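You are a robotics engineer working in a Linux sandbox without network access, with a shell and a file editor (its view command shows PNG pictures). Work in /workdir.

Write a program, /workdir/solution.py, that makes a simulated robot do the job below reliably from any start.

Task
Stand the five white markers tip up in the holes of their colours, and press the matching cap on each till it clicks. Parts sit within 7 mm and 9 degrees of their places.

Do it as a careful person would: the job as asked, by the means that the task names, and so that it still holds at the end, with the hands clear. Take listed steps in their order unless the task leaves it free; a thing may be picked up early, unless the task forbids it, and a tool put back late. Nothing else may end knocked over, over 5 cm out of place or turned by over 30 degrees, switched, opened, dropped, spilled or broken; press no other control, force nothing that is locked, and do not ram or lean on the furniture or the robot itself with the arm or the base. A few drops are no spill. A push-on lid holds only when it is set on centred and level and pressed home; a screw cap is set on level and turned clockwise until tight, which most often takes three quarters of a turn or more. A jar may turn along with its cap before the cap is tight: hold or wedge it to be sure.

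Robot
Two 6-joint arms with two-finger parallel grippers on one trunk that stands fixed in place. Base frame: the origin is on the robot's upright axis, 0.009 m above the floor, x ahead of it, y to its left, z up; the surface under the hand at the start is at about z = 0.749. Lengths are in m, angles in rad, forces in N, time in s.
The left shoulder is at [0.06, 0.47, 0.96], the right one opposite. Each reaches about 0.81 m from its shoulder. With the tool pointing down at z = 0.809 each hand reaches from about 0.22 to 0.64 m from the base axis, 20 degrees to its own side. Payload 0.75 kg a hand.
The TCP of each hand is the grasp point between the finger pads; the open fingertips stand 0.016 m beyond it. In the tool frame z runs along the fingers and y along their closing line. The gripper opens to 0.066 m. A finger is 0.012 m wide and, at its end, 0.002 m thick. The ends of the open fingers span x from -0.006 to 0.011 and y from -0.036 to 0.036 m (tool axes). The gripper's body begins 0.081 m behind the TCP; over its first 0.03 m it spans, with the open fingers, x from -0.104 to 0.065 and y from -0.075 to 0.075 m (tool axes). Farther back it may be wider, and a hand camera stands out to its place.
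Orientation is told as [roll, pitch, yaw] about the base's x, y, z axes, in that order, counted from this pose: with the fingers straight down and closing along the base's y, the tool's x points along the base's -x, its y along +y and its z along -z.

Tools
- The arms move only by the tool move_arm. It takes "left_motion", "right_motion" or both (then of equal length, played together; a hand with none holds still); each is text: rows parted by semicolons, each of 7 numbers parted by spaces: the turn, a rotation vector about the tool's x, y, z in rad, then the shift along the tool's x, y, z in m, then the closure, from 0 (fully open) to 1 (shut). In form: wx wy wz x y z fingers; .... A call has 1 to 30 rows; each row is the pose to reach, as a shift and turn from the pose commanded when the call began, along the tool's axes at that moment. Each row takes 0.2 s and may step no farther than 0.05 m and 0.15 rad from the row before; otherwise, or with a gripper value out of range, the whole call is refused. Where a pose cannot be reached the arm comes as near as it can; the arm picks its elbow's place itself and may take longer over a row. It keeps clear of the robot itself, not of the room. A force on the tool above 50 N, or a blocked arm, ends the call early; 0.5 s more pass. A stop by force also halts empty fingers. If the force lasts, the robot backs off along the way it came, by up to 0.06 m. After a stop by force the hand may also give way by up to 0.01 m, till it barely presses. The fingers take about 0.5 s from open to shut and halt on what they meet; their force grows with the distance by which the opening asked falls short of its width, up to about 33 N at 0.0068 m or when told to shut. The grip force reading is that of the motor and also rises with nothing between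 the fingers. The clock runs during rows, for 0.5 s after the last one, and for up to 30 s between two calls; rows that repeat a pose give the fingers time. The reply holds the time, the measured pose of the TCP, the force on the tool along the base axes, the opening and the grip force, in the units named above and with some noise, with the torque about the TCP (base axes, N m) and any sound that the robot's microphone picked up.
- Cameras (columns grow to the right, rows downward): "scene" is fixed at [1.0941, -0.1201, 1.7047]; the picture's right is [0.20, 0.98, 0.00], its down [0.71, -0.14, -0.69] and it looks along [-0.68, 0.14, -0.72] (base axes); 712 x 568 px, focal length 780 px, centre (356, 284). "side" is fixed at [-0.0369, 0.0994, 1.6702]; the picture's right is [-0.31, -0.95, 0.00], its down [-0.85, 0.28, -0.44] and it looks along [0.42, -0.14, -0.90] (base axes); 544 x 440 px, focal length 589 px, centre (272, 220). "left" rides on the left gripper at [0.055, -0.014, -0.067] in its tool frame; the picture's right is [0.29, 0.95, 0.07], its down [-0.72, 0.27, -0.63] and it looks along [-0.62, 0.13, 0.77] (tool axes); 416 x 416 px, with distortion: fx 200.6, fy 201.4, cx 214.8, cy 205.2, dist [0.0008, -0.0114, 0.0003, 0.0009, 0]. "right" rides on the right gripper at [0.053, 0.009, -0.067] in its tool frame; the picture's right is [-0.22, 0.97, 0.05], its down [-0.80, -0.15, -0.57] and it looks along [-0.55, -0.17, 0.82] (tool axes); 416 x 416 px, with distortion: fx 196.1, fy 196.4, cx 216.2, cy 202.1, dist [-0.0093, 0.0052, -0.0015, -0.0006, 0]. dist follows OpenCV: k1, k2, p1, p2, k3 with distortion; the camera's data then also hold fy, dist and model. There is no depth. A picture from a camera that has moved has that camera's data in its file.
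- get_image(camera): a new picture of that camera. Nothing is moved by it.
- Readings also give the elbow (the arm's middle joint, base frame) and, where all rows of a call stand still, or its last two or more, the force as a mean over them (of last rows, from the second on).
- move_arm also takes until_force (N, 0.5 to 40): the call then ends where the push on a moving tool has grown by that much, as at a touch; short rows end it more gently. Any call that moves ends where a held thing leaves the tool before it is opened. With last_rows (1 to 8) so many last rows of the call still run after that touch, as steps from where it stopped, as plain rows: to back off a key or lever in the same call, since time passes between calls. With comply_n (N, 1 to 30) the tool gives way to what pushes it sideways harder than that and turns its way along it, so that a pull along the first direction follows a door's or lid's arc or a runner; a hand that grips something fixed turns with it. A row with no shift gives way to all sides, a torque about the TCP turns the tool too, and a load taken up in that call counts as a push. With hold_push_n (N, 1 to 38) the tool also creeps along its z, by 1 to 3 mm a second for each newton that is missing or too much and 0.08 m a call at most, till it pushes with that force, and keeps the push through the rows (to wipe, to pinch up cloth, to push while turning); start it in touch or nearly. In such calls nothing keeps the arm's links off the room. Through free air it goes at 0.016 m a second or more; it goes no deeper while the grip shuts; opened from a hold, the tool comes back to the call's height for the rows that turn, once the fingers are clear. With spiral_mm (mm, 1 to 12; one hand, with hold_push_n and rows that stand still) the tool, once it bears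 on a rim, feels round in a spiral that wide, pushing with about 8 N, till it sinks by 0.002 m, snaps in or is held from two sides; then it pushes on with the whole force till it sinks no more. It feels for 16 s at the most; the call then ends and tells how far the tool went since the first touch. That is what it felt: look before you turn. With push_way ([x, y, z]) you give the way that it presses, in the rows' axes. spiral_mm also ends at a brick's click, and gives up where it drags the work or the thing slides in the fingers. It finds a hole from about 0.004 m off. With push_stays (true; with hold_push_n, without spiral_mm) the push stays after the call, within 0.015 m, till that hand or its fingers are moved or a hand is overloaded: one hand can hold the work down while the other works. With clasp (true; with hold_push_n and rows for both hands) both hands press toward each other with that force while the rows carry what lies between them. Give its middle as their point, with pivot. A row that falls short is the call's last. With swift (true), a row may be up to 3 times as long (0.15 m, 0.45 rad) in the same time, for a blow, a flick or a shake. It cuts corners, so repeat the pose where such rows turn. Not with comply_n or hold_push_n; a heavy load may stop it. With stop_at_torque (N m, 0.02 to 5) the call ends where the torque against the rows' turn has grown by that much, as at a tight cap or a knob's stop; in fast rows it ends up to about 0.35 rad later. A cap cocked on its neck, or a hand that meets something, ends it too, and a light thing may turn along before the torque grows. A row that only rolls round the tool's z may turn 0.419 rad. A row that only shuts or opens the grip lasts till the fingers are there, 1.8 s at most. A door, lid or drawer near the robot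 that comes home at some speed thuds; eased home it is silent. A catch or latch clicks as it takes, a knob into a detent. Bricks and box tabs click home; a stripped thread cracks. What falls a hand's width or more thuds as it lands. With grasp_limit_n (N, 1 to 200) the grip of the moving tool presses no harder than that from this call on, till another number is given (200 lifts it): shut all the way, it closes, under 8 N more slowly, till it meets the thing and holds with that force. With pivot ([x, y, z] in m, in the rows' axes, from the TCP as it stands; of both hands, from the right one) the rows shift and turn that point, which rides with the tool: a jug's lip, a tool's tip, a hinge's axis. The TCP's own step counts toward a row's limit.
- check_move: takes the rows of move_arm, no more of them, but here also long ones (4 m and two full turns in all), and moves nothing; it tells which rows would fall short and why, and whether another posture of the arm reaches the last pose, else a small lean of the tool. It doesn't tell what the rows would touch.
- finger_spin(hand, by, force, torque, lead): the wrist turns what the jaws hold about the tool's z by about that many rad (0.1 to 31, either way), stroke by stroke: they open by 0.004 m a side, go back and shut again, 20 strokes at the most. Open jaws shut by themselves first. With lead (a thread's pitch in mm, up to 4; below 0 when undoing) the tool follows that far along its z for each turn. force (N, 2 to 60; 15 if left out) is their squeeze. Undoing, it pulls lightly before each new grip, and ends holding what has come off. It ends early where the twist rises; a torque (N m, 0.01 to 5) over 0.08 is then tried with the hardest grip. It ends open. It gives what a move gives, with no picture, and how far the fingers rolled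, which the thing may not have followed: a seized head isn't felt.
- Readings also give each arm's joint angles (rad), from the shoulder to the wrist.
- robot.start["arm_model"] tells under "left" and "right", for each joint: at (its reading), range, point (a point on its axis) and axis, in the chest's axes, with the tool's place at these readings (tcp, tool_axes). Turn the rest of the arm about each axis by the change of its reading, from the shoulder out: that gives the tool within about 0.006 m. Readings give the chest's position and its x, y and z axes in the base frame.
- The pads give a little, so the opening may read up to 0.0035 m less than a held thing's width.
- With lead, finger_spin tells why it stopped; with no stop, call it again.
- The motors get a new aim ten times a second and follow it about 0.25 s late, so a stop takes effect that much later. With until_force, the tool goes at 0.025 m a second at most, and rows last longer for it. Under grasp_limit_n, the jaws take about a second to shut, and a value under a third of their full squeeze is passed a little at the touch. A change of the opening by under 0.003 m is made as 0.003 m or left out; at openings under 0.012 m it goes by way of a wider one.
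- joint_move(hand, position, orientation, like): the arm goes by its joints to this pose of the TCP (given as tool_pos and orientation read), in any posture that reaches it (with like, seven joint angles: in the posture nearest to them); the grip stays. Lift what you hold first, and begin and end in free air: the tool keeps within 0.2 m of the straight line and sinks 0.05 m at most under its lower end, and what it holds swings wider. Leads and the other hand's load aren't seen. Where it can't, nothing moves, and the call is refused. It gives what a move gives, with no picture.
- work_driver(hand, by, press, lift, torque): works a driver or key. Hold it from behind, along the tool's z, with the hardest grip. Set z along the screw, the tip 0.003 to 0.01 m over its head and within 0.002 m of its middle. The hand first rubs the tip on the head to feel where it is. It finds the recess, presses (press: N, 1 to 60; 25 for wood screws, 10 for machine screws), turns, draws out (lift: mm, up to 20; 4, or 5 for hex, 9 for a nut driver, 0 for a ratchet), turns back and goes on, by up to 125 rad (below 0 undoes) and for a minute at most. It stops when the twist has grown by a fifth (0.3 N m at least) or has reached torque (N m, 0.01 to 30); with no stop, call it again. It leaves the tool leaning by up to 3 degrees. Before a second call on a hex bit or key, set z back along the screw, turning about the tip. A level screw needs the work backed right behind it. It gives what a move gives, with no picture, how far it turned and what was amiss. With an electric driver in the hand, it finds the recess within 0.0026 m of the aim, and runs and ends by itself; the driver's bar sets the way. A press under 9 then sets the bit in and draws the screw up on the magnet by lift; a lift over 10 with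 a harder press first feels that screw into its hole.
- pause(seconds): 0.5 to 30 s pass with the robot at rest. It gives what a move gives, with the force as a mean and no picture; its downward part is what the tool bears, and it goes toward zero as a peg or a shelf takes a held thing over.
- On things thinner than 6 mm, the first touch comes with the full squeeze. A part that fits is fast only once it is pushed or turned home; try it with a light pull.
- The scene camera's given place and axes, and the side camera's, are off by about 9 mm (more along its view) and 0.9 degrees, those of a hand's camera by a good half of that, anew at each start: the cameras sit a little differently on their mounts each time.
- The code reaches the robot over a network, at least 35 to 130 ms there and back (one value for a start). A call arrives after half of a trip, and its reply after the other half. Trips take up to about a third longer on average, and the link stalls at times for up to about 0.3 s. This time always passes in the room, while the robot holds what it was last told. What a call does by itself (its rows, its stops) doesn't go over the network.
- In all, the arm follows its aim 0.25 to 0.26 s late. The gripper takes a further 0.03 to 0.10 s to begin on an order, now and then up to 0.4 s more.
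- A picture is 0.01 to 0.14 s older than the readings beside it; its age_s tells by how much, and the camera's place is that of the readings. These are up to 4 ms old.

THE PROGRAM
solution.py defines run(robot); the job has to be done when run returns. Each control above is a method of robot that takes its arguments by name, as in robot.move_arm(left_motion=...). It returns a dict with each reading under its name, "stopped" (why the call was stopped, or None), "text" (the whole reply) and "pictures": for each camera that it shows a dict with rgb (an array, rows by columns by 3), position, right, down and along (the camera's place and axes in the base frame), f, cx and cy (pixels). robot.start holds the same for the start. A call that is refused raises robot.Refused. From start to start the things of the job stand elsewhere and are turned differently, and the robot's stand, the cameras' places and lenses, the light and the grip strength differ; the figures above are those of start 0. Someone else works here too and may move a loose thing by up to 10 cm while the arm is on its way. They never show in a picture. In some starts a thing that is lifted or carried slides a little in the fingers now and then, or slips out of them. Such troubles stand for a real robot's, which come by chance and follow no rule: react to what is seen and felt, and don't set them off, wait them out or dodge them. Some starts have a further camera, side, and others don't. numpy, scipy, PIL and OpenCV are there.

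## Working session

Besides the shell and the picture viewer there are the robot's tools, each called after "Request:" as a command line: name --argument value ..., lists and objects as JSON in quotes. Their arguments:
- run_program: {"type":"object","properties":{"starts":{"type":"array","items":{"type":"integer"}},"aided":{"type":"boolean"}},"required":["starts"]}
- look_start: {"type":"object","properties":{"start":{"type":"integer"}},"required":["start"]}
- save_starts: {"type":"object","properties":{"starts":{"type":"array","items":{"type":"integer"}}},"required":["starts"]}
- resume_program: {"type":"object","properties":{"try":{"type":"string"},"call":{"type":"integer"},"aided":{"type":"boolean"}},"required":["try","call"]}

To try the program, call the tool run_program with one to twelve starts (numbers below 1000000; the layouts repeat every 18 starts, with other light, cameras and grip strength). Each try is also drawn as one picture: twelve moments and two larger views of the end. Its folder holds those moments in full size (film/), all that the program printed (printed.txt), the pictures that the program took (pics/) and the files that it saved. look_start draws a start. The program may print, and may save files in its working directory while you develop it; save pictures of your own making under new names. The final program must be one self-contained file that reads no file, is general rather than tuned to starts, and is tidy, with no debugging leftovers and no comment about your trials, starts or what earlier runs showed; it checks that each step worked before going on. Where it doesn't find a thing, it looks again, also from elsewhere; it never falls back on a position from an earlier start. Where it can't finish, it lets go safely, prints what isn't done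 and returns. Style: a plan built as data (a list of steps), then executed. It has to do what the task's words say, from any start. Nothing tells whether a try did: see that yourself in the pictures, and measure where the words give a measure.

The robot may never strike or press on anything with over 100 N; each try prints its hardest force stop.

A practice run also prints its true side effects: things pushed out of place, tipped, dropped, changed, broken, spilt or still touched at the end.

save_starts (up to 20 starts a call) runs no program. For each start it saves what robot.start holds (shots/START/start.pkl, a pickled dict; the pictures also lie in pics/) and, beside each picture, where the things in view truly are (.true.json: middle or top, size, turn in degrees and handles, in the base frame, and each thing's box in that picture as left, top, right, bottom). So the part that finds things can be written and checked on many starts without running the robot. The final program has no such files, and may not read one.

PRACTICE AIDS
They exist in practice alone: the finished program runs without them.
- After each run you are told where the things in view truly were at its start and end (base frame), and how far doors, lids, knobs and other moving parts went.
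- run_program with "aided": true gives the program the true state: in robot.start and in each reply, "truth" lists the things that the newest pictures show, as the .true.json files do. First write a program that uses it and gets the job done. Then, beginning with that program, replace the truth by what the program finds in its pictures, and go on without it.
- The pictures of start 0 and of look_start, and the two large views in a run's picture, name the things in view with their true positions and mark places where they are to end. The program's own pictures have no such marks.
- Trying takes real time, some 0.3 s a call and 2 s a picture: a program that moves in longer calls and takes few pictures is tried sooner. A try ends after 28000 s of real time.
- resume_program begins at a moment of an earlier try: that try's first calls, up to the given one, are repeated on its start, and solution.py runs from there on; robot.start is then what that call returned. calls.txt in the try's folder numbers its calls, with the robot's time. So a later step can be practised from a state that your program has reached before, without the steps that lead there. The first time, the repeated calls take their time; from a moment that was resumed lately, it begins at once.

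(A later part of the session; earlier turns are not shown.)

```bash
cd /workdir && cat src/d_find.py src/e_arm.py src/f_hand.py src/g_world.py
```

```text
# ---------------------------------------------------------------- finding things

Sighting = namedtuple('Sighting', 'thing pose quality picture pixels')
ON_TABLE = np.array([0.02, 0.02, 0.3, 0.01, 0.01, 0.001])
UPRIGHT = np.array([0.001, 0.001, 0.1, 0.01, 0.01, 0.0002])
NEAR_TABLE = np.array([0.08, 0.08, 0.3, 0.03, 0.03, 0.02])


def lying_pose(middle, axis, length):
    axes = rot(heading(axis) * Z) @ rot(np.pi / 2 * Y)
    return frame(axes, middle - axes[:, 2] * length / 2)


def sighting(thing, pose, scale, picture):
    quality = match(thing.patches, pose, scale, picture) or 0
    return Sighting(thing, pose, quality, picture, picture.project(carry(pose, thing.landmarks * scale)))


def barrel_is_white(pose, scale, picture):
    along = np.linspace(0.028, 0.072, 12)[:, None] * Z
    pixels = picture.project(carry(pose, np.vstack([along + side * Y for side in (-0.004, 0, 0.004)]) * scale))
    pixels = pixels[picture.shows(pixels)]
    return len(pixels) > 0 and np.percentile(sample(picture.rgb, pixels).min(1), 60) > 0.45


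def guesses(part, blobs, scale):
    """Poses in which a lying part would give some of these blobs."""
    length = LENGTH[part.kind] * scale
    if part.kind == 'cap':
        return [lying_pose(blob.centre, blob.axis, length) for blob in blobs if blob.area > 200e-6]
    apart = (BAND_MIDDLE - BUTT_MIDDLE) * scale
    share = (length / 2 - BUTT_MIDDLE * scale) / apart
    return [lying_pose(butt.centre + share * (band.centre - butt.centre), band.centre - butt.centre, length)
            for butt, band in itertools.permutations(blobs, 2)
            if 0.75 < norm(band.centre - butt.centre) / apart < 1.3]


def sight_parts(parts, picture, table, scale, spread):
    blobs = picture.blobs(table + HALF_WIDTH, least_width=0.004)
    sightings = []
    for part in parts:
        for pose in guesses(part, blobs[part.colour], scale):
            pivot = frame(at=carry(pose, part.landmarks).mean(0))
            seen = sighting(part, fit_pose(part.patches, pose, scale, [picture], pivot, spread), scale, picture)
            if seen.quality > 0.6 and (part.kind == 'cap' or barrel_is_white(seen.pose, scale, picture)):
                sightings.append(seen)
    return sightings


def sight_stand(picture, table, scale, spread):
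    """Look for five rings of different colours, evenly spaced in a row."""
    rings = [(colour, blob.centre) for colour, blobs in picture.blobs(table + STAND_SIZE[2] * scale).items()
             for blob in blobs if blob.area > 300e-6]
    sightings = []
    for (_, a), (_, b) in itertools.combinations(rings, 2):
        if not 0.75 < norm(b - a) / (4 * HOLE_PITCH) < 1.3:
            continue
        order = tuple(colour for place in np.linspace(a, b, 5) for colour, at in rings if norm(at - place) < 0.008)
        if sorted(order) == sorted(COLOURS):
            stand, pose = Stand(order), frame(rot(heading(b - a) * Z), (a + b) / 2)
            pose = fit_pose(stand.patches, pose, scale, [picture], pose, spread)
            sightings.append(sighting(stand, pose, scale, picture))
    return [seen for seen in sightings if seen.quality > 0.5]


def most_agreed(sightings):
    """The sighting that most others of the same thing bear out."""
    marks = np.array([carry(seen.pose, seen.thing.landmarks) for seen in sightings])
    nearness = np.exp(-(norm(marks[:, None] - marks).max(-1) / 0.05) ** 2)
    return sightings[np.argmax(nearness @ [seen.quality - 0.45 for seen in sightings])]


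def landmark_misses(seen, pose, scale):
    """How far a thing's landmarks, at this pose, are from where a sighting had them."""
    points = carry(pose, seen.thing.landmarks * scale)
    misses = (seen.picture.project(points) - seen.pixels).ravel()
    points, normals = points.repeat(2, 0), np.tile(np.eye(2), (len(points), 1))
    return Edges(points, seen.picture.slopes(points, normals), misses, 0 * misses, seen.quality)
# ---------------------------------------------------------------- the arms

TOOL_DOWN = np.diag([-1.0, 1.0, -1.0])
UPPER_ARM, FOREARM, HAND = np.array([0.06, 0, 0.3]), 0.3, 0.1995
LOWEST = np.array([-2.5, -1.5, 0.66, -2.9, 0.33, -2.93])
HIGHEST = np.array([2.5, 1.15, 2.9, 2.9, 2.08, 2.93])
FRICTION = np.array([0.0016, 0.0125, 0.0055, 0.002, 0.003, 0.002])
SAG = np.array([0, 0.031, 0.024, 0.13, 0.06, 0])
COMPLIANCE = np.array([0.004, 0.004, 0.0035, 0.010, 0.0045, 0.03])
LINK_WEIGHTS = np.array([0.7, 0.8, 0.3])
WIDEST = 0.066
BRISK, STEADY, GENTLE, CREEPING = 0.03, 0.012, 0.006, 0.003


class Arm:
    """One arm. `joints` are as read, `aim` as commanded; `errors` lead from read to true poses.

    The errors are a twist of the arm's foot, an offset for each joint and a twist of the hand.
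    The wrist always bends the same way, so no path between two postures meets its singularity.
    """

    spread = np.array([0.02] * 3 + [0.012] * 3 + [0.02, 0.02, 0.02, 0.06, 0.05, 0.05] + [0.006] * 3 + [0.0015] * 3)

    def __init__(self, robot, side):
        mirror = 1 if side == 'right' else -1
        self.robot, self.side = robot, side
        self.shoulder = np.array([0.06, -0.47 * mirror, 0.96])
        self.rest = self.nominal_joints(frame(TOOL_DOWN, self.shoulder + (0.27, 0, 0.06)))
        self.errors = np.zeros(18)
        self.read(robot.start)
        self.opening = self.width
        self.way = np.zeros(6, int)
        self.leads = np.outer([0, 1, -1], FRICTION)
        self.aim = self.joints - self.sag(self.joints)
        self.mount = inverse(self.chain(self.joints)[0]) @ given_pose(robot.start['pictures'][side])
        self.camera_in_tool = self.mount
        self.load = self.hold = self.grasp = None
        self.clicked, self.refused = False, []

    def read(self, reply):
        axes = Rotation.from_euler('xyz', reply[f'{self.side}_orientation']).as_matrix() @ TOOL_DOWN
        self.joints = self.nominal_joints(frame(axes, reply[f'{self.side}_tool_pos']))
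        self.width = reply[f'{self.side}_gripper_width']
        self.force = np.array(reply[f'{self.side}_contact_force'])

    def chain(self, joints):
        """The tool's nominal pose, with a point on each joint's axis and the axes."""
        turned = [np.eye(3)]
        for angle, axis in zip(joints - (0, 0, np.pi / 2, 0, 0, 0), (Z, Y, Y, X, Y, X)):
            turned.append(turned[-1] @ rot(angle * axis))
        elbow = self.shoulder + turned[2] @ UPPER_ARM
        wrist = elbow + turned[3][:, 0] * FOREARM
        tool = frame(turned[6][:, ::-1] * (-1, 1, 1), wrist + turned[6][:, 0] * HAND)
        axes = [link[:, column] for link, column in zip(turned[1:], (2, 1, 1, 0, 1, 0))]
        return tool, np.array([self.shoulder, self.shoulder, elbow, wrist, wrist, wrist]), np.array(axes)

    def nominal_joints(self, tool):
        wrist = tool[:3, 3] - tool[:3, 2] * HAND - self.shoulder
        out, span, upper = norm(wrist[:2]), norm(wrist), norm(UPPER_ARM)
        rise = np.arctan2(wrist[2], out) + np.arccos(min((upper**2 + span**2 - FOREARM**2) / (2 * upper * span), 1))
        lean = np.arctan2(UPPER_ARM[2], UPPER_ARM[0]) - rise
        pitch = np.arctan2(upper * np.sin(rise) - wrist[2], out - upper * np.cos(rise))
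        m = (rot(heading(wrist) * Z) @ rot(pitch * Y)).T @ (tool[:3, 2::-1] * (1, 1, -1))
        return np.array([heading(wrist), lean, pitch - lean + np.pi / 2, np.arctan2(m[1, 0], -m[2, 0]),
                         np.arccos(np.clip(m[0, 0], -1, 1)), np.arctan2(m[0, 1], m[0, 2])])

    def foot(self, errors):
        return frame(at=self.shoulder) @ from_twist(errors[:6]) @ frame(at=-self.shoulder)

    def tool_at(self, joints, errors=None):
        errors = self.errors if errors is None else errors
        return self.foot(errors) @ self.chain(joints + errors[6:12])[0] @ from_twist(errors[12:])

    def camera(self, joints, errors):
        return self.tool_at(joints, errors) @ self.camera_in_tool

    @property
    def tool(self):
        return self.tool_at(self.joints)

    def joints_for(self, tool):
        """The readings at which the fingers truly have this pose."""
        nominal = inverse(self.foot(self.errors)) @ tool @ inverse(from_twist(self.errors[12:]))
        return self.nominal_joints(nominal) - self.errors[6:12]

    def room(self, joints):
        """How far the joints are from the ends of their useful ranges, and from postures that were refused."""
        return min([np.min([joints - LOWEST, HIGHEST - joints]),
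                    *(abs(joints - posture).max() - 0.06 for posture in self.refused)])

    def sag(self, joints):
        tool, points, axes = self.chain(joints)
        masses = np.array([points[2], points[3], tool[:3, 3]])
        levers = (np.cross(masses - points[:, None], -Z) * axes[:, None]).sum(-1)
        levers[3:, 0] = 0
        return SAG * (levers @ LINK_WEIGHTS)

    def give(self, joints, force):
        """How far beyond these joints to aim for the tool to push with this force."""
        tool, points, axes = self.chain(joints)
        return COMPLIANCE * (np.cross(axes, tool[:3, 3] - points) @ force)

    def play(self, aims, **options):
        """Send joint aims as rows, which count from the pose that was last commanded."""
        origin = inverse(self.chain(self.aim)[0])
        rows = [(*to_twist(origin @ self.chain(aim)[0]), np.clip(1 - self.opening / WIDEST, 0, 1)) for aim in aims]
        options[f'{self.side}_motion'] = '; '.join(' '.join(f'{value:.5f}' for value in row) for row in rows)
        reply = self.robot.move_arm(**options)
        self.read(reply)
        self.clicked |= bool(re.search(r'heard.*(click|snap)', reply['text']))
        trace_heard(reply)
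        out_of_reach = 'out of reach' in reply['text']
        if out_of_reach:
            self.refused.append(aims[-1])
        if out_of_reach or reply['stopped']:
            self.aim = self.joints - self.sag(self.joints)
            raise StepFailed(f'the {self.side} arm fell short ({reply["stopped"] or "out of reach"})')
        self.aim = aims[-1]

    def move(self, postures, pace):
        """Go through the postures, aiming beyond each by what weight and friction will take back."""
        aims = [self.aim]
        for last, posture in zip([self.joints, *postures], postures):
            moving = abs(posture - last) > 0.001 / len(postures)
            self.way[moving] = np.sign(posture - last)[moving]
            aims.append(posture - self.sag(posture) + self.leads[self.way, range(6)])
        aims = self.paced(aims, pace)
        for first in range(0, len(aims), 20):
            self.play(aims[first:first + 20])

    def learn(self):
        """After a move in free air, note by how much each joint's aim had to lead it."""
        usual = self.way * FRICTION
        lead = usual + np.clip(self.aim - self.joints + self.sag(self.joints) - usual, -0.014, 0.014)
        self.leads[self.way, range(6)] += 0.6 * (lead - self.leads[self.way, range(6)])
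        return lead

    def swing(self, postures):
        self.move(postures, BRISK)
        self.aim = self.joints - self.sag(self.joints) + self.learn()

    def paced(self, aims, pace):
        """Aims along the same path, the tool going no more than `pace` metres from one to the next."""
        fine = np.vstack([np.linspace(a, b, int(abs(b - a).max() / 0.1) + 2) for a, b in zip(aims, aims[1:])])
        tools = [self.chain(aim)[0] for aim in fine]
        twists = np.array([to_twist(inverse(a) @ b) for a, b in zip(tools, tools[1:])])
        gone = np.r_[0, np.cumsum(np.maximum(norm(twists[:, :3]) / 4.5, norm(twists[:, 3:])) + 1e-9)]
        stations = np.linspace(0, gone[-1], int(gone[-1] / pace) + 2)[1:]
        return np.array([np.interp(stations, gone, column) for column in fine.T]).T

    def glide(self, tool, pace=GENTLE):
        """Go toward a pose in a straight line. The arm is soft, so it stops short at what it meets."""
        start = self.tool
        twist = to_twist(inverse(start) @ tool)
        shares = np.linspace(0, 1, int(norm(twist[3:]) / 0.02) + 2)[1:]
        postures = [self.joints_for(start @ from_twist(twist * share)) for share in shares]
        if self.room(postures[-1]) < -0.07 or abs(np.diff([self.joints, *postures], axis=0)).max() > 1:
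            raise StepFailed(f"a pose is out of the {self.side} arm's reach")
        self.move(postures, pace)

    def settle(self, tool, tolerance):
        """Glide to a pose in free air, and correct until the readings agree with it."""
        for _ in range(7):
            self.glide(tool)
            self.learn()
            if norm(self.tool[:3, 3] - tool[:3, 3]) < tolerance:
                break

    def set_fingers(self, opening):
        self.opening = opening
        self.play([self.aim] * 2)
# ---------------------------------------------------------------- the shape of a hand

FINGER_OUTLINE = np.array([[-15.2, 3.5, -20], [-2.35, 0, 16], [7.25, 0, 16], [7.25, 2.3, 16], [14.6, 17.9, -20]]) / 1000
FINGER_ROOT = np.array([[19, 3, -38], [23, 3, -60], [23, 37, -60], [-31, 3, -63], [-31, 37, -63]]) / 1000
FLANK = frame(rot(-1.77 * Y), (0.0113, 0, -0.004))
FINGER_EDGES = ((0, 1, 14), (1, 2, 6), (3, 4, 14))

Piece = namedtuple('Piece', 'corners planes')


def piece(*boxes):
    """The convex hull of boxes, each given as ranges of x, y and z in millimetres."""
    corners = np.unique([corner for box in boxes for corner in itertools.product(*box)], axis=0) / 1000
    return Piece(corners, np.unique(ConvexHull(corners).equations.round(6), axis=0))


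FINGER = piece(((-2.4, 7.3), (0, 2.3), (16,)), ((-15.2, 14.6), (0, 18), (-20,)), ((-24, 21), (0, 40), (-75,)))
HAND_BODY = (
    piece(((-42, 42), (-78, 78), (-118, -73))),
    piece(((35, 77), (-30, 30), (-104, -57))),
    piece(((-110, -30), (-28, 28), (-148, -79))),
    piece(((-40, 40), (-40, 40), (-225, -110))),
)


def on_finger(points, side, opening):
    return (points + opening / 2 * Y) * (1, side, 1)


def seen_from(picture, pose):
    view = copy.copy(picture)
    view.pose = pose
    return view


def mask_fingers(picture, camera_in_tool, sides=(-1, 1)):
    """Mark the pixels of a hand's picture that its own fingers cover."""
    view, mask = seen_from(picture, camera_in_tool), np.zeros_like(picture.hidden)
    for side in sides:
        pixels = view.project(on_finger(np.vstack([FINGER_OUTLINE, FINGER_ROOT]), side, picture.opening))
        cv2.fillConvexPoly(mask, cv2.convexHull(pixels.round().astype(np.int32)), 1)
    picture.hidden = cv2.dilate(mask, np.ones((5, 5), np.uint8))


def locate_fingers(arm, pictures):
    """The camera's pose between the fingertips, which are all that stays dark in every picture."""
    brightness = np.percentile([picture.rgb.mean(2) for picture in pictures], 85, axis=0).astype(np.float32)
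    twist, prior = np.zeros(6), 1 / np.array([0.005] * 3 + [0.005] * 3) ** 2
    for reach in (30, 24, 16, 12, 8, 5, 3, 2, 2):
        view, rows = seen_from(pictures[0], arm.mount @ from_twist(twist)), []
        for side, (first, second, count) in itertools.product((-1, 1), FINGER_EDGES):
            corners = on_finger(FINGER_OUTLINE, side, view.opening)
            points = np.linspace(corners[first], corners[second], count + 2)[1:-1]
            pixels = view.project(points)
            normal = unit((pixels[-1] - pixels[0])[::-1] * (1, -1))
            normals = np.outer(np.sign((pixels - view.project(corners).mean(0)) @ normal), normal)
            values = sample(brightness, tracks(pixels, normals, reach))
            offsets, found = steepest_fall(-values, values < 0.35, values > 0.5)
            slopes = twist_slopes(carry(inverse(view.pose), points), view.slopes(points, normals) @ view.pose[:3, :3])
            rows.append(np.c_[slopes, offsets][found])
        rows = np.vstack(rows)
        weighted = rows * 2 * robust_weights(rows[:, 6:], reach)
        normal = weighted[:, :6].T @ weighted
        twist -= np.linalg.solve(normal[:, :6] + np.diag(prior), normal[:, 6] + twist * prior)
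    if (abs(rows[:, 6]) < 1).sum() < 30:
        raise StepFailed(f'the {arm.side} fingertips were not found')
    return arm.mount @ from_twist(twist)
# ---------------------------------------------------------------- what is known of the workplace

USUAL_TABLE = 0.757


class FixedCamera:
    spread = np.array([0.014] * 3 + [0.012] * 3)
    joints = None

    def __init__(self, data):
        self.mount, self.errors = given_pose(data), np.zeros(6)

    def camera(self, _, errors):
        return self.mount @ from_twist(errors)


class World:
    def __init__(self, robot):
        self.robot = robot
        self.arms = [Arm(robot, side) for side in ('left', 'right')]
        self.cameras = {arm.side: arm for arm in self.arms}
        self.fixed = [name for name in robot.start['pictures'] if name not in self.cameras]
        self.cameras.update({name: FixedCamera(robot.start['pictures'][name]) for name in self.fixed})
        self.whites = {name: [] for name in self.cameras}
        self.markers = {colour: Part('marker', colour) for colour in COLOURS}
        self.caps = {colour: Part('cap', colour) for colour in COLOURS}
        self.parts = [*self.markers.values(), *self.caps.values()]
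        self.forget()

    def forget(self):
        """Go back to what is known without a survey."""
        self.insets = dict.fromkeys(self.cameras, EDGE_INSET)
        self.table, self.scale = USUAL_TABLE, 1.0
        self.stand, self.bare, self.calibrated, self.paints = None, None, False, {}
        for camera in self.cameras.values():
            camera.errors = np.zeros(len(camera.spread))

    def hole(self, colour):
        return carry(self.stand.pose, self.stand.holes[colour] * self.scale)

    def look(self, name):
        data = self.robot.get_image(camera=name)['pictures'][name]
        picture, camera = Picture(name, data, self.table, self.whites[name]), self.cameras[name]
        if camera in self.arms:
            picture.joints = camera.joints = camera.nominal_joints(picture.pose @ inverse(camera.mount))
            picture.opening = camera.width
            mask_fingers(picture, camera.camera_in_tool)
        return self.correct(picture)

    def overview(self):
        return [self.look(name) for name in self.fixed]

    def correct(self, picture):
        camera = self.cameras[picture.camera]
        picture.pose, picture.inset = camera.camera(picture.joints, camera.errors), self.insets[picture.camera]
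        return picture

    def calibrate(self, pictures):
        """Find stand and markers, and the errors of arms and cameras that make all pictures agree."""
        found = [seen for picture in pictures for seen in sight_stand(picture, self.table, self.scale, NEAR_TABLE)]
        if not found:
            raise StepFailed('the stand was not found')
        self.stand = most_agreed(found).thing
        found = [seen._replace(thing=self.stand) for seen in found if seen.thing.order == self.stand.order]
        for picture in pictures:
            found += sight_parts(self.markers.values(), picture, self.table, self.scale, NEAR_TABLE)
        best = {(seen.picture, seen.thing): seen for seen in sorted(found, key=lambda seen: seen.quality)}
        things = list(dict.fromkeys(seen.thing for seen in found))
        for thing in things:
            pose = most_agreed([seen for seen in best.values() if seen.thing is thing]).pose
            thing.pose = self.resting(thing, pose)
        for reach in (400, 200, 100, 50, 25, 12, 6, 6):
            self.adjust(pictures, things, reach,
                        {key: landmark_misses(seen, seen.thing.pose, self.scale) for key, seen in best.items()})
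        for reach in (5, 3, 2, 2, 2):
            edges = {(picture, thing): picture.edges(thing.patches, thing.pose, self.scale, reach)
                     for picture in pictures for thing in things}
            self.adjust(pictures, things, reach, {key: value for key, value in edges.items() if value})
        for arm in self.arms:
            agreeing = [picture for (picture, thing), value in edges.items()
                        if picture.camera == arm.side and thing is self.stand and value and value.match > 0.6]
            trace('calibrated', arm.side, len(agreeing), self.table * 1e3, self.scale)
            if len(agreeing) < 4:
                raise StepFailed(f"the {arm.side} hand's pictures of the stand do not agree")
        self.calibrated = True

    def resting(self, thing, pose):
        """The nearest pose in which a thing rests flat on the table."""
        if thing is self.stand:
            axes, height = rot(heading(pose[:3, 0]) * Z), STAND_SIZE[2]
        else:
            axes, height = lying_pose(Z, pose[:3, 2], 0)[:3, :3], HALF_WIDTH
        return frame(axes, (*pose[:2, 3], self.table + height * self.scale))

    def adjust(self, pictures, things, reach, observed):
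        """One least-squares step for table, scale, each camera's errors and inset, and the things."""
        sizes = [2] + [len(camera.spread) + 1 for camera in self.cameras.values()] + [3] * len(things)
        ends = np.cumsum(sizes)
        block = dict(zip([*self.cameras, *things], map(slice, ends, ends[1:])))
        values, spread = np.zeros(ends[-1]), np.ones(ends[-1])
        values[:2], spread[:2] = (self.table - USUAL_TABLE, self.scale - 1), (0.01, 0.025)
        for name, camera in self.cameras.items():
            values[block[name]] = *camera.errors, self.insets[name] - EDGE_INSET
            spread[block[name]] = *camera.spread, 0.3
        normal, gradient = np.diag(1 / spread**2), values / spread**2
        motions = {picture: camera_motions(self.cameras[picture.camera], picture.joints) for picture in pictures}
        for (picture, thing), edges in observed.items():
            levers = edges.points - (*thing.pose[:2, 3], self.table)
            rows = np.zeros((len(levers), ends[-1]))
            rows[:, :2] = np.c_[edges.slopes[:, 2], (edges.slopes * levers).sum(1)]
            rows[:, block[thing]] = twist_slopes(levers, edges.slopes)[:, 2:5]
            rows[:, block[picture.camera]] = np.c_[-twist_slopes(edges.points, edges.slopes) @ motions[picture].T,
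                                                   -edges.solid]
            weights = robust_weights(edges.misses, reach) ** 2
            normal += rows.T * weights @ rows
            gradient += rows.T * weights @ edges.misses
        step = -np.linalg.solve(normal, gradient)
        self.table, self.scale = self.table + step[0], self.scale + step[1]
        for name, camera in self.cameras.items():
            camera.errors = camera.errors + step[block[name]][:-1]
            self.insets[name] += step[block[name]][-1]
        for thing in things:
            turn, x, y = step[block[thing]]
            thing.pose = self.resting(thing, frame(rot(turn * Z) @ thing.pose[:3, :3], thing.pose[:3, 3] + (x, y, 0)))
        for picture in pictures:
            self.correct(picture)


def camera_motions(camera, joints):
    """The twist, in the base frame, that a unit of each error gives to the camera."""
    back = inverse(camera.camera(joints, camera.errors))
    moved = np.array([camera.camera(joints, camera.errors + nudge) @ back for nudge in 1e-6 * np.eye(len(camera.errors))])
    return moved[:, (2, 0, 1, 0, 1, 2), (1, 2, 0, 3, 3, 3)] / 1e-6
```

```bash
cd /workdir && cat src/h_plan.py src/i_holds.py src/j_survey.py
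```

```text
# ---------------------------------------------------------------- room to move

PLATFORM = np.array([-0.5, -0.7, 0]), np.array([0.17, 0.7, 0.84])
PLATFORM_EDGE = PLATFORM[1] * (1, 0, 1) + np.outer(np.linspace(-0.2, 0.2, 41), Y)
VIEW_RAY = unit(np.array([-0.33, 0, 0.95]))
STAND_TOP = np.array([(x, y, 0) for x in np.linspace(-0.5, 0.5, 27) for y in np.linspace(-0.5, 0.5, 7)])


def spine(world, part, pose):
    """Balls (x, y, z, radius) that fill a part."""
    length = LENGTH[part.kind] * world.scale
    centres = carry(pose, np.outer(np.linspace(0.005, length - 0.005, int(length / 0.01) + 1), Z))
    return np.c_[centres, np.full(len(centres), 0.008)]


def pillars(world, colours):
    """Balls that cover the markers of these colours as they stand, loosely, in their holes."""
    return np.array([(*world.hole(colour) + height * Z, 0.008 + 0.03 * height - tapering * max(0, height - 0.055))
                     for colour in colours for height in np.linspace(0.005, 0.085, 9)
                     for tapering in [0.2 * (world.caps[colour].state in ASTRAY)]]).reshape(-1, 4)


def obstacles(world, without=(), standing=()):
    """Balls that cover the stand, the parts, and the markers of the `standing` colours as if they stood."""
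    if not world.calibrated:
        return np.array([[0.45, 0, world.table, 0]])
    top = carry(world.stand.pose, STAND_TOP * STAND_SIZE * world.scale)
    lying = [spine(world, part, part.pose) for part in world.parts if part.state == 'lying' and part not in without]
    colours = [colour for colour, marker in world.markers.items()
               if marker not in without and (marker.state == 'placed' or colour in standing)]
    return np.vstack([np.c_[top, np.zeros(len(top))], *lying, pillars(world, colours)])


def gap(shape, centres, radii):
    return ((centres @ shape.planes[:, :3].T + shape.planes[:, 3]).max(1) - radii).min()


def clearance(world, arm, joints, balls, opening):
    """The least distance from fingers, hand and forearm to the balls, and from the hand to the furniture."""
    tool = arm.tool_at(joints)
    centres, radii = carry(inverse(tool), balls[:, :3]), balls[:, 3]
    beside = np.c_[centres[:, 0], abs(centres[:, 1]) - opening / 2, centres[:, 2]]
    corners = carry(tool, np.vstack([shape.corners for shape in HAND_BODY]))
    nominal, (_, _, elbow, wrist, _, _), _ = arm.chain(joints)
    edge = carry(inverse(nominal), PLATFORM_EDGE + nominal[1, 3] * Y)
    return min(gap(FINGER, beside, radii),
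               min(gap(shape, centres, radii) for shape in HAND_BODY) - 0.003,
               min(gap(shape, edge, 0.005) for shape in HAND_BODY),
               (distance_to_segment(balls[:, :3], elbow, wrist) - radii).min() - 0.05,
               corners[:, 2].min() - world.table,
               distance_to_box(corners, *PLATFORM).min())


def headroom(world, arm, joints, balls):
    """The clearance of a travelling arm, whose fingertips and load have to keep off the table too."""
    tool = arm.tool_at(joints)
    own = np.array([[*tool[:3, 3], 0.02]])
    if arm.load:
        own = np.vstack([own, spine(world, arm.load, tool @ arm.grasp)])
    return min(clearance(world, arm, joints, balls, arm.width),
               (own[:, 2] - own[:, 3]).min() - world.table - 0.015,
               (norm(own[:, None, :3] - balls[:, :3]) - own[:, 3:] - balls[:, 3]).min())


def travel(world, arm, goal):
    """Swing to a posture, raising shoulder and elbow on the way as far as it takes to stay clear."""
    balls, shares = obstacles(world), np.linspace(0, 1, 31)
    straight = np.linspace(arm.joints, goal, len(shares))
    at_ends = [headroom(world, arm, joints, balls) - 0.003 for joints in (arm.joints, goal)]
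    wanted = min(0.02 if world.calibrated else 0.07, *at_ends)
    best, best_room = None, 0.002
    for height, elbow, steepness in [(0, 0, 1), *itertools.product((0.1, 0.2, 0.35, 0.5, 0.7), (0, 0.7, -0.5), (3, 12))]:
        hump = np.minimum(1, steepness * np.minimum(shares, 1 - shares))
        path = straight + np.outer(hump * height, (0, -1, elbow, 0, 0, 0))
        if min(arm.room(joints) for joints in path) < min(0, arm.room(path[0]), arm.room(goal)) - 1e-6:
            continue
        room = min(headroom(world, arm, joints, balls) for joints in (*path[1:-1], *(path[1:] + path[:-1]) / 2))
        if room > best_room or room >= wanted:
            best, best_room = path, room
        if room >= wanted:
            break
    if best is None:
        raise StepFailed(f'no free way for the {arm.side} arm')
    arm.swing(best[1:])


def park(world, arm):
    if abs(arm.joints - arm.rest).max() > 0.1:
        travel(world, arm, arm.rest)


def make_way_for(world, arm):
    for other in world.arms:
        if other is not arm:
            park(world, other)


def hand_axes(yaw, tilt, roll):
    """A hand pointing down with its camera side toward `yaw`, the fingers tilted toward that side."""
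    return rot(yaw * Z) @ rot((np.pi + roll) * X) @ rot(tilt * Y)


def viewpoints(world, arm, target, distance, tilts):
    """Postures in which the hand camera looks at the target."""
    balls, postures = obstacles(world), []
    for yaw, tilt, roll in itertools.product(np.radians(range(0, 360, 30)), tilts, (0, -0.35, 0.35)):
        axes = hand_axes(yaw, tilt, roll)
        joints = arm.joints_for(frame(axes, target - axes @ (VIEW_RAY * distance + arm.mount[:3, 3])))
        if arm.room(joints) > 0 and headroom(world, arm, joints, balls) > (0.025 if world.calibrated else 0.07):
            postures.append(joints)
    return postures


def most_telling(arm, postures, visited):
    """The posture whose picture would add most to what the visited ones tell of the arm's errors."""
    def information(joints):
        motions = camera_motions(arm, joints) * arm.spread[:, None]
        at_tool = motions[:, 3:] + np.cross(motions[:, :3], arm.tool_at(joints)[:3, 3])
        rows = np.c_[motions[:, :3] / 0.005, at_tool / 0.001]
        return rows @ rows.T

    known = sum(map(information, visited), np.eye(len(arm.spread)))
    return max(postures, key=lambda joints: np.linalg.slogdet(known + information(joints))[1]
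               - 0.15 * abs(joints - arm.joints).max())
# ---------------------------------------------------------------- ways to hold a part

Hold = namedtuple('Hold', 'at tilt roll turn opening')
LOOSE, NARROW, ENDWISE = 0.020, 0.024, 0.046
TIP_MIDDLE = np.array([0.0024, 0, 0.016])
TIP_GAP = 0.0005
HOVER, STAND_OFF = 0.06, 0.05
WORKING_HOLDS = {
    'marker': [Hold(0.052, 0.42, roll, 0, NARROW) for roll in (0, 0.1, -0.1)],
    'cap': [Hold(0.019, tilt, 0, 0, NARROW) for tilt in (0.42, 0.3, 0.15)],
}
MOVING_HOLDS = {
    'marker': [Hold(at, tilt, roll, turn, NARROW if abs(roll) < 0.3 else LOOSE)
               for at in (0.058, 0.035, 0.078) for tilt in (0, 0.35, -0.4)
               for roll in (0, 0.12, -0.12, 0.24, -0.24, 0.42, -0.42) for turn in (0, np.pi)],
    'cap': [Hold(0.017, tilt, roll, turn, NARROW) for tilt in (0, 0.35, -0.35, -0.7)
            for roll in (0, 0.2, -0.2) for turn in (0, np.pi)]
    + [Hold(0.017, tilt, 0, turn, ENDWISE) for tilt in (0, 0.35, -0.35, -0.7) for turn in (np.pi / 2, -np.pi / 2)],
}
HARDEST_PRESS = 40
EASY = 0.35


def pick_pose(world, pose, hold):
    """Where the tool takes a lying part, the fingertips just off the table."""
    axes = hand_axes(heading(-pose[:3, 2]) + hold.turn, hold.tilt, hold.roll)
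    lowest_corner = abs(axes[2, :2]) @ (0.0048, hold.opening / 2)
    beyond = (HALF_WIDTH * world.scale - TIP_GAP - lowest_corner) / -axes[2, 2]
    return frame(axes, carry(pose, hold.at * world.scale * Z) + axes @ (beyond * Z - TIP_MIDDLE))


def upright_pose(grasp, at, yaw, axis=Z):
    """Where the tool, pointing toward `yaw`, holds a part along `axis` with its lower end at `at`."""
    up = grasp[:3, 2]
    ahead = unit(Z - up * up[2])
    axes = rot(np.cross(Z, axis)) @ rot(yaw * Z) @ np.array([ahead, np.cross(up, ahead), up])
    return frame(axes, at - axes @ grasp[:3, 3])


def drawn_back(tool, distance):
    return shifted(tool, -distance * tool[:3, 2])


def ease(world, arm, tools, balls, opening, press=0):
    """1 where the arm passes these poses with room to spare, 0 or less where it cannot."""
    postures = np.array([arm.joints_for(tool) for tool in tools])
    room = min(arm.room(joints) for joints in (*postures, postures[0] + arm.give(postures[0], -press * Z)))
    if room <= 0 or np.ptp(postures, axis=0).max() > 1:
        return -1
    return min(1, room / 0.15, *(clearance(world, arm, joints, balls, opening) / 0.007 for joints in postures))


def ease_of_pick(world, arm, pose, hold, balls):
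    tool = pick_pose(world, pose, hold)
    return ease(world, arm, [shifted(tool, rise * Z) for rise in (0, HOVER / 2, HOVER)], balls, hold.opening)


def best_approach(world, arm, part, grasp, standing=()):
    """The ease and the yaw of the best way to bring a part, held like this, to its hole."""
    balls = obstacles(world, (part, world.markers[part.colour]), standing)
    heights = (-0.019, 0.01) if part.kind == 'marker' else (SHOULDER - HOLE_DEPTH, LENGTH['marker'] - HOLE_DEPTH + 0.01)
    options = []
    for turn in np.radians(range(0, 360, 10)):
        yaw = heading(world.stand.pose[:3, 1]) + turn
        tools = [upright_pose(grasp, world.hole(part.colour) + height * Z, yaw) for height in heights]
        tools += [drawn_back(tool, STAND_OFF) for tool in tools]
        worth = ease(world, arm, tools, balls, LOOSE, HARDEST_PRESS / 2 * (part.kind == 'cap'))
        options.append((worth * (1 - 0.3 * np.sin(turn) ** 2), yaw))
    return max(options)


def planned_grasp(world, hold):
    pose = lying_pose(Z, X, 0)
    return inverse(pick_pose(world, pose, hold)) @ pose


def working_options(world, part, standing=()):
    """For each arm and hold, the ease with which the part can then be brought to its hole."""
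    return {(arm, hold): 0.85 ** rank * best_approach(world, arm, part, planned_grasp(world, hold), standing)[0]
            for arm in world.arms for rank, hold in enumerate(WORKING_HOLDS[part.kind])}


def best_pick(world, options, pose, balls):
    """The ease, the arm and the hold of the best of these options for a part that lies at this pose."""
    rated = [(worth * ease_of_pick(world, arm, pose, hold, balls) if worth > 0 else -1, arm, hold)
             for (arm, hold), worth in options.items()]
    return max(rated, key=lambda option: option[0])


def free_places(world, part):
    """Poses on the bare table, clear of the other things, in which the part could lie. Near ones first."""
    others = obstacles(world, [part])[:, :2]
    length = LENGTH[part.kind] * world.scale
    middles = MAP_GRID[::12, ::12][world.bare[::12, ::12]]
    for middle in middles[np.argsort(norm(middles - carry(part.pose, length / 2 * Z)[:2]))]:
        for turn in np.radians([0, 45, -45, 90, -90, 135, -135, 180]):
            pose = lying_pose(np.r_[middle, world.table + HALF_WIDTH * world.scale], rot(turn * Z) @ part.pose[:3, 2], length)
            points = spine(world, part, pose)[:, :2]
            cells = np.clip((points - MAP_GRID[0, 0]) / MAP_CELL, 0, np.array(world.bare.shape) - 1).astype(int)
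            if world.bare[tuple(cells.T)].all() and norm(points[:, None] - others).min() > 0.036:
                yield pose


def ways_to_move(world, part, balls):
    """The best few ways in which each arm can lift a part just to move it, with the ease of each."""
    ways = [(ease_of_pick(world, arm, part.pose, hold, balls) * (1 - 2 * abs(hold.roll) - 0.2 * abs(hold.tilt))
             * (1 - 0.2 * abs(np.sin(hold.turn))), arm, hold) for arm in world.arms for hold in MOVING_HOLDS[part.kind]]
    ways = sorted((way for way in ways if way[0] > 0), key=lambda way: -way[0])
    return [way for arm in world.arms for way in [way for way in ways if way[1] is arm][:3]]


def plan_relocation(world, part, options, later_balls, least):
    """An arm, a hold and a new place for a part, from which one of the options is easier than `least`."""
    balls = obstacles(world, [part])
    ways = ways_to_move(world, part, balls)
    if not ways or max(options.values()) <= least:
        return None
    best, best_worth = None, 0
    for pose in itertools.islice(free_places(world, part), 2500):
        afterwards = best_pick(world, options, pose, later_balls)[0]
        for worth, arm, hold in ways if afterwards > least else ():
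            worth *= afterwards * ease_of_pick(world, arm, pose, hold._replace(roll=0), balls)
            if worth > best_worth:
                best, best_worth = (arm, hold, pose), worth
        if best_worth > 0.75 * max(way[0] for way in ways) * max(options.values()):
            break
    return best
# ---------------------------------------------------------------- looking for the parts

SPOT = np.array([(0, y, z) for y in (-0.003, 0, 0.003) for z in (-0.004, 0, 0.004)])


def middle(part, pose):
    return carry(pose, LENGTH[part.kind] / 2 * Z)


def shade(world, points, pose, pictures):
    """The colour that the pictures show at these points of a part."""
    points = carry(pose, points.reshape(-1, 3) * world.scale)
    return np.median(np.vstack([sample(picture.rgb, picture.project(points)) for picture in pictures]), 0) + 1e-3


def confirming(world, thing, pose, pictures):
    return [picture for picture in pictures if (match(thing.patches, pose, world.scale, picture) or 0) > 0.6]


def likeness(world, part, pose, pictures):
    """How surely the thing at this pose is the part, and no look-alike such as another pen's end."""
    matches = sorted(value for picture in pictures
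                     if (value := match(part.patches, pose, world.scale, picture)) is not None)
    pictures = confirming(world, part, pose, pictures)
    if not pictures:
        return 0
    paint = shade(world, part.landmarks[:, None] + SPOT, pose, pictures)
    wanted = world.paints.get(part.colour, paint)
    beyond_ends = np.array([[shade(world, SPOT + (0, side, end), pose, pictures).max() for side in (0, -0.016, 0.016)]
                            for end in (-0.018, LENGTH[part.kind] + 0.018)])
    dark_barrel = (beyond_ends[:, 1:].min(1) - beyond_ends[:, 0]).max()
    apart = min(norm(thing.pose[:2, 3] - pose[:2, 3]) for thing in (world.stand, *world.parts) if thing.pose is not None)
    return (np.mean(matches[len(matches) // 2:]) - 2 * norm(paint / paint.sum() - wanted / wanted.sum())
            - 0.2 * abs(np.log(paint.sum() / wanted.sum())) - max(0, dark_barrel - 0.3) - 1.5 * max(0, apart - 0.15))


def reversed_cap(world, pose):
    return pose @ frame(rot(np.pi * X), LENGTH['cap'] * world.scale * Z)


def misfit(world, part, pose, picture):
    edges = picture.edges(part.patches, refit(world, part, pose, [picture], (3, 2, 2)), world.scale, 2)
    return np.minimum((edges.misses - np.median(edges.misses)) ** 2, 1).sum() if edges and edges.match else 0


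def mouth_evidence(world, cap, pictures):
    """Above 0 where the end at the cap's origin looks like its mouth: dark inside, and not tapered."""
    evidence = 0
    for picture, (sign, end) in itertools.product(pictures, ((1, cap.pose), (-1, reversed_cap(world, cap.pose)))):
        evidence -= sign * misfit(world, cap, end, picture)
        sight = picture.eye - end[:3, 3]
        size = -unit(sight) @ end[:3, 2] * 0.011 * picture.lens[0, 0] / norm(sight)
        if size > 3.5 and picture.shows(picture.project(carry(end, np.outer((0, 0.02), Z)))).all():
            inside, outside = (shade(world, points, end, [picture]).max() for points in (0 * Z, SPOT + 0.017 * Z))
            evidence += sign * 20 * min(size / 8, 1) ** 2 * np.clip((0.45 - inside / outside) / 0.15, -1, 1)
    return evidence


def whereabouts(world, parts, pictures):
    """The poses of those of the parts that calibrated pictures show lying."""
    sightings = [seen for picture in pictures for seen in sight_parts(parts, picture, world.table, world.scale, ON_TABLE)]
    found = {}
    for part in parts:
        places = []
        for seen in sorted((seen for seen in sightings if seen.thing is part), key=lambda seen: -seen.quality):
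            if all(norm(carry(seen.pose, part.landmarks) - carry(pose, part.landmarks)).max() > 0.008 for pose in places):
                places.append(seen.pose)
        places = [refit(world, part, pose, pictures, (3, 2, 2)) for pose in places[:6]]
        scores = [likeness(world, part, pose, pictures) for pose in places]
        trace('identify', part.name, scores)
        if max(scores, default=0) > 0.55:
            found[part] = places[np.argmax(scores)]
    return found


def identify(world, parts, pictures):
    """Note where these lost parts lie, and which way round, as far as the pictures show it."""
    for part, pose in whereabouts(world, parts, pictures).items():
        part.pose, part.state = pose, 'lying'
        views = confirming(world, part, pose, pictures)
        world.paints.setdefault(part.colour, shade(world, part.landmarks[:, None] + SPOT, pose, views))
        if part.kind == 'cap' and mouth_evidence(world, part, views) < 0:
            part.pose = reversed_cap(world, pose)


def refit(world, part, pose, pictures, reaches):
    pivot = frame(pose[:3, :3], carry(pose, part.landmarks * world.scale).mean(0))
    return fit_pose(part.patches, pose, world.scale, pictures, pivot, (0.3, 0.03, 0.01, 0.0015, 0.01, 0.01), reaches)


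def bare_table(world, pictures):
    """A map of where a part may be laid down: on the pale table, or on the dark mat beyond the parts."""
    points, balls = np.dstack([MAP_GRID, np.full(MAP_GRID.shape[:2], world.table)]), obstacles(world)
    beyond = MAP_GRID[..., 0] > balls[:, 0].min() + 0.1
    votes = 0
    for picture in pictures:
        pixels = picture.project(points)
        steep = unit(picture.eye - points)[..., 2] > 0.5
        votes += (picture.shows(pixels) & steep) * ((sample(picture.greys, pixels) + beyond >= 2) - 0.45)
    plain, among = (votes > 0).astype(np.uint8), np.zeros(votes.shape, np.uint8)
    cells = ((balls[:, 1::-1] - MAP_GRID[0, 0, ::-1]) / MAP_CELL).astype(np.int32)
    for cell in cells:
        cv2.circle(plain, cell.tolist(), int(0.016 / MAP_CELL), 1, -1)
    around = np.vstack([cells + np.int32(step) for step in ((-40, 0), (40, 0), (-40, 60), (40, 60))])
    cv2.fillConvexPoly(among, cv2.convexHull(around), 1)
    return (cv2.distanceTransform(cv2.medianBlur(plain, 5), cv2.DIST_L2, 3) * MAP_CELL > 0.022) & (among > 0)


def check_stand(world, pictures):
    """See that the stand is still in its place, and follow it if it is not."""
    stand = world.stand
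    pose = fit_pose(stand.patches, stand.pose, world.scale, pictures, stand.pose, UPRIGHT)
    if max(match(stand.patches, pose, world.scale, picture) or 0 for picture in pictures) < 0.4:
        found = [seen for picture in pictures for seen in sight_stand(picture, world.table, world.scale, UPRIGHT)]
        pose = most_agreed(found).pose if found else stand.pose
    trace('stand', (pose[:3, 3] - stand.pose[:3, 3]) * 1e3, [match(stand.patches, pose, world.scale, p) for p in pictures])
    stand.pose = world.resting(stand, pose)


def search(world, part):
    """Look for a part that is not where it was: by the fixed cameras, then from more and more places."""
    make_way_for(world, None)
    pictures = world.overview()
    check_stand(world, pictures)
    part.pose, part.state = whereabouts(world, [part], pictures).get(part, part.pose), 'lost'
    targets = [] if part.pose is None else [middle(part, part.pose)]
    targets += [*carry(world.stand.pose, np.outer((-0.08, 0.08), Y))]
    targets += [spot for arm in world.arms for spot in table_spots(world, arm)]
    for target in targets:
        views = [(arm.room(joints), arm, joints) for arm in world.arms
                 for joints in viewpoints(world, arm, np.r_[target[:2], world.table], 0.25, (0, 0.3))]
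        if views:
            _, arm, joints = max(views, key=lambda view: view[0])
            make_way_for(world, arm)
            arm.opening = WIDEST
            travel(world, arm, joints)
            pictures.append(world.look(arm.side))
            identify(world, [part], pictures)
        if part.state == 'lying':
            return
    raise StepFailed(f'the {part.name} was not found')


def keep_track(world):
    """Look over the table, and go to see any part that seems to lie somewhere else by now."""
    pictures = world.overview()
    check_stand(world, pictures)
    unseen = [part for part in world.parts if part.state == 'lying' and not confirming(world, part, part.pose, pictures)]
    for part, pose in whereabouts(world, unseen, pictures).items():
        trace('moved', part.name, (middle(part, pose) - middle(part, part.pose)) * 1e3)
        if 0.01 < norm(middle(part, pose) - middle(part, part.pose)) < 0.15:
            search(world, part)


# ---------------------------------------------------------------- the survey

def table_spots(world, arm):
    return [np.array([0.38, share * arm.shoulder[1], world.table]) for share in (0.7, 0.3, -0.1)]


def tour(world, arm, targets, tilts, pictures):
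    """Take a picture of each target that the arm can look at, each from a new side."""
    for target in targets:
        visited = [picture.joints for picture in pictures if picture.camera == arm.side]
        postures = [joints for joints in viewpoints(world, arm, target, 0.25, tilts)
                    if all(abs(joints - other).max() > 0.2 for other in visited)]
        if postures:
            travel(world, arm, most_telling(arm, postures, visited))
            pictures.append(world.look(arm.side))


def survey(world):
    """Look over the table with both hands, to calibrate the robot and to find all things."""
    world.forget()
    for arm in world.arms:
        arm.opening = WIDEST
        park(world, arm)
    pictures = world.overview()
    for arm in world.arms:
        first = len(pictures)
        tour(world, arm, table_spots(world, arm), (-0.1, 0.3), pictures)
        stands = [seen for picture in pictures for seen in sight_stand(picture, world.table, world.scale, NEAR_TABLE)]
        tour(world, arm, [most_agreed(stands).pose[:3, 3]] * 7 if stands else [], (-0.6, -0.15, 0.3), pictures)
        tour(world, arm, table_spots(world, arm)[::-1], (-0.1, 0.3), pictures)
        park(world, arm)
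        arm.camera_in_tool = locate_fingers(arm, pictures[first:])
        for picture in pictures[first:]:
            mask_fingers(picture, arm.camera_in_tool)
    world.calibrate(pictures)
    for parts in (world.markers, world.caps):
        identify(world, parts.values(), pictures)
    world.bare = bare_table(world, pictures)
```

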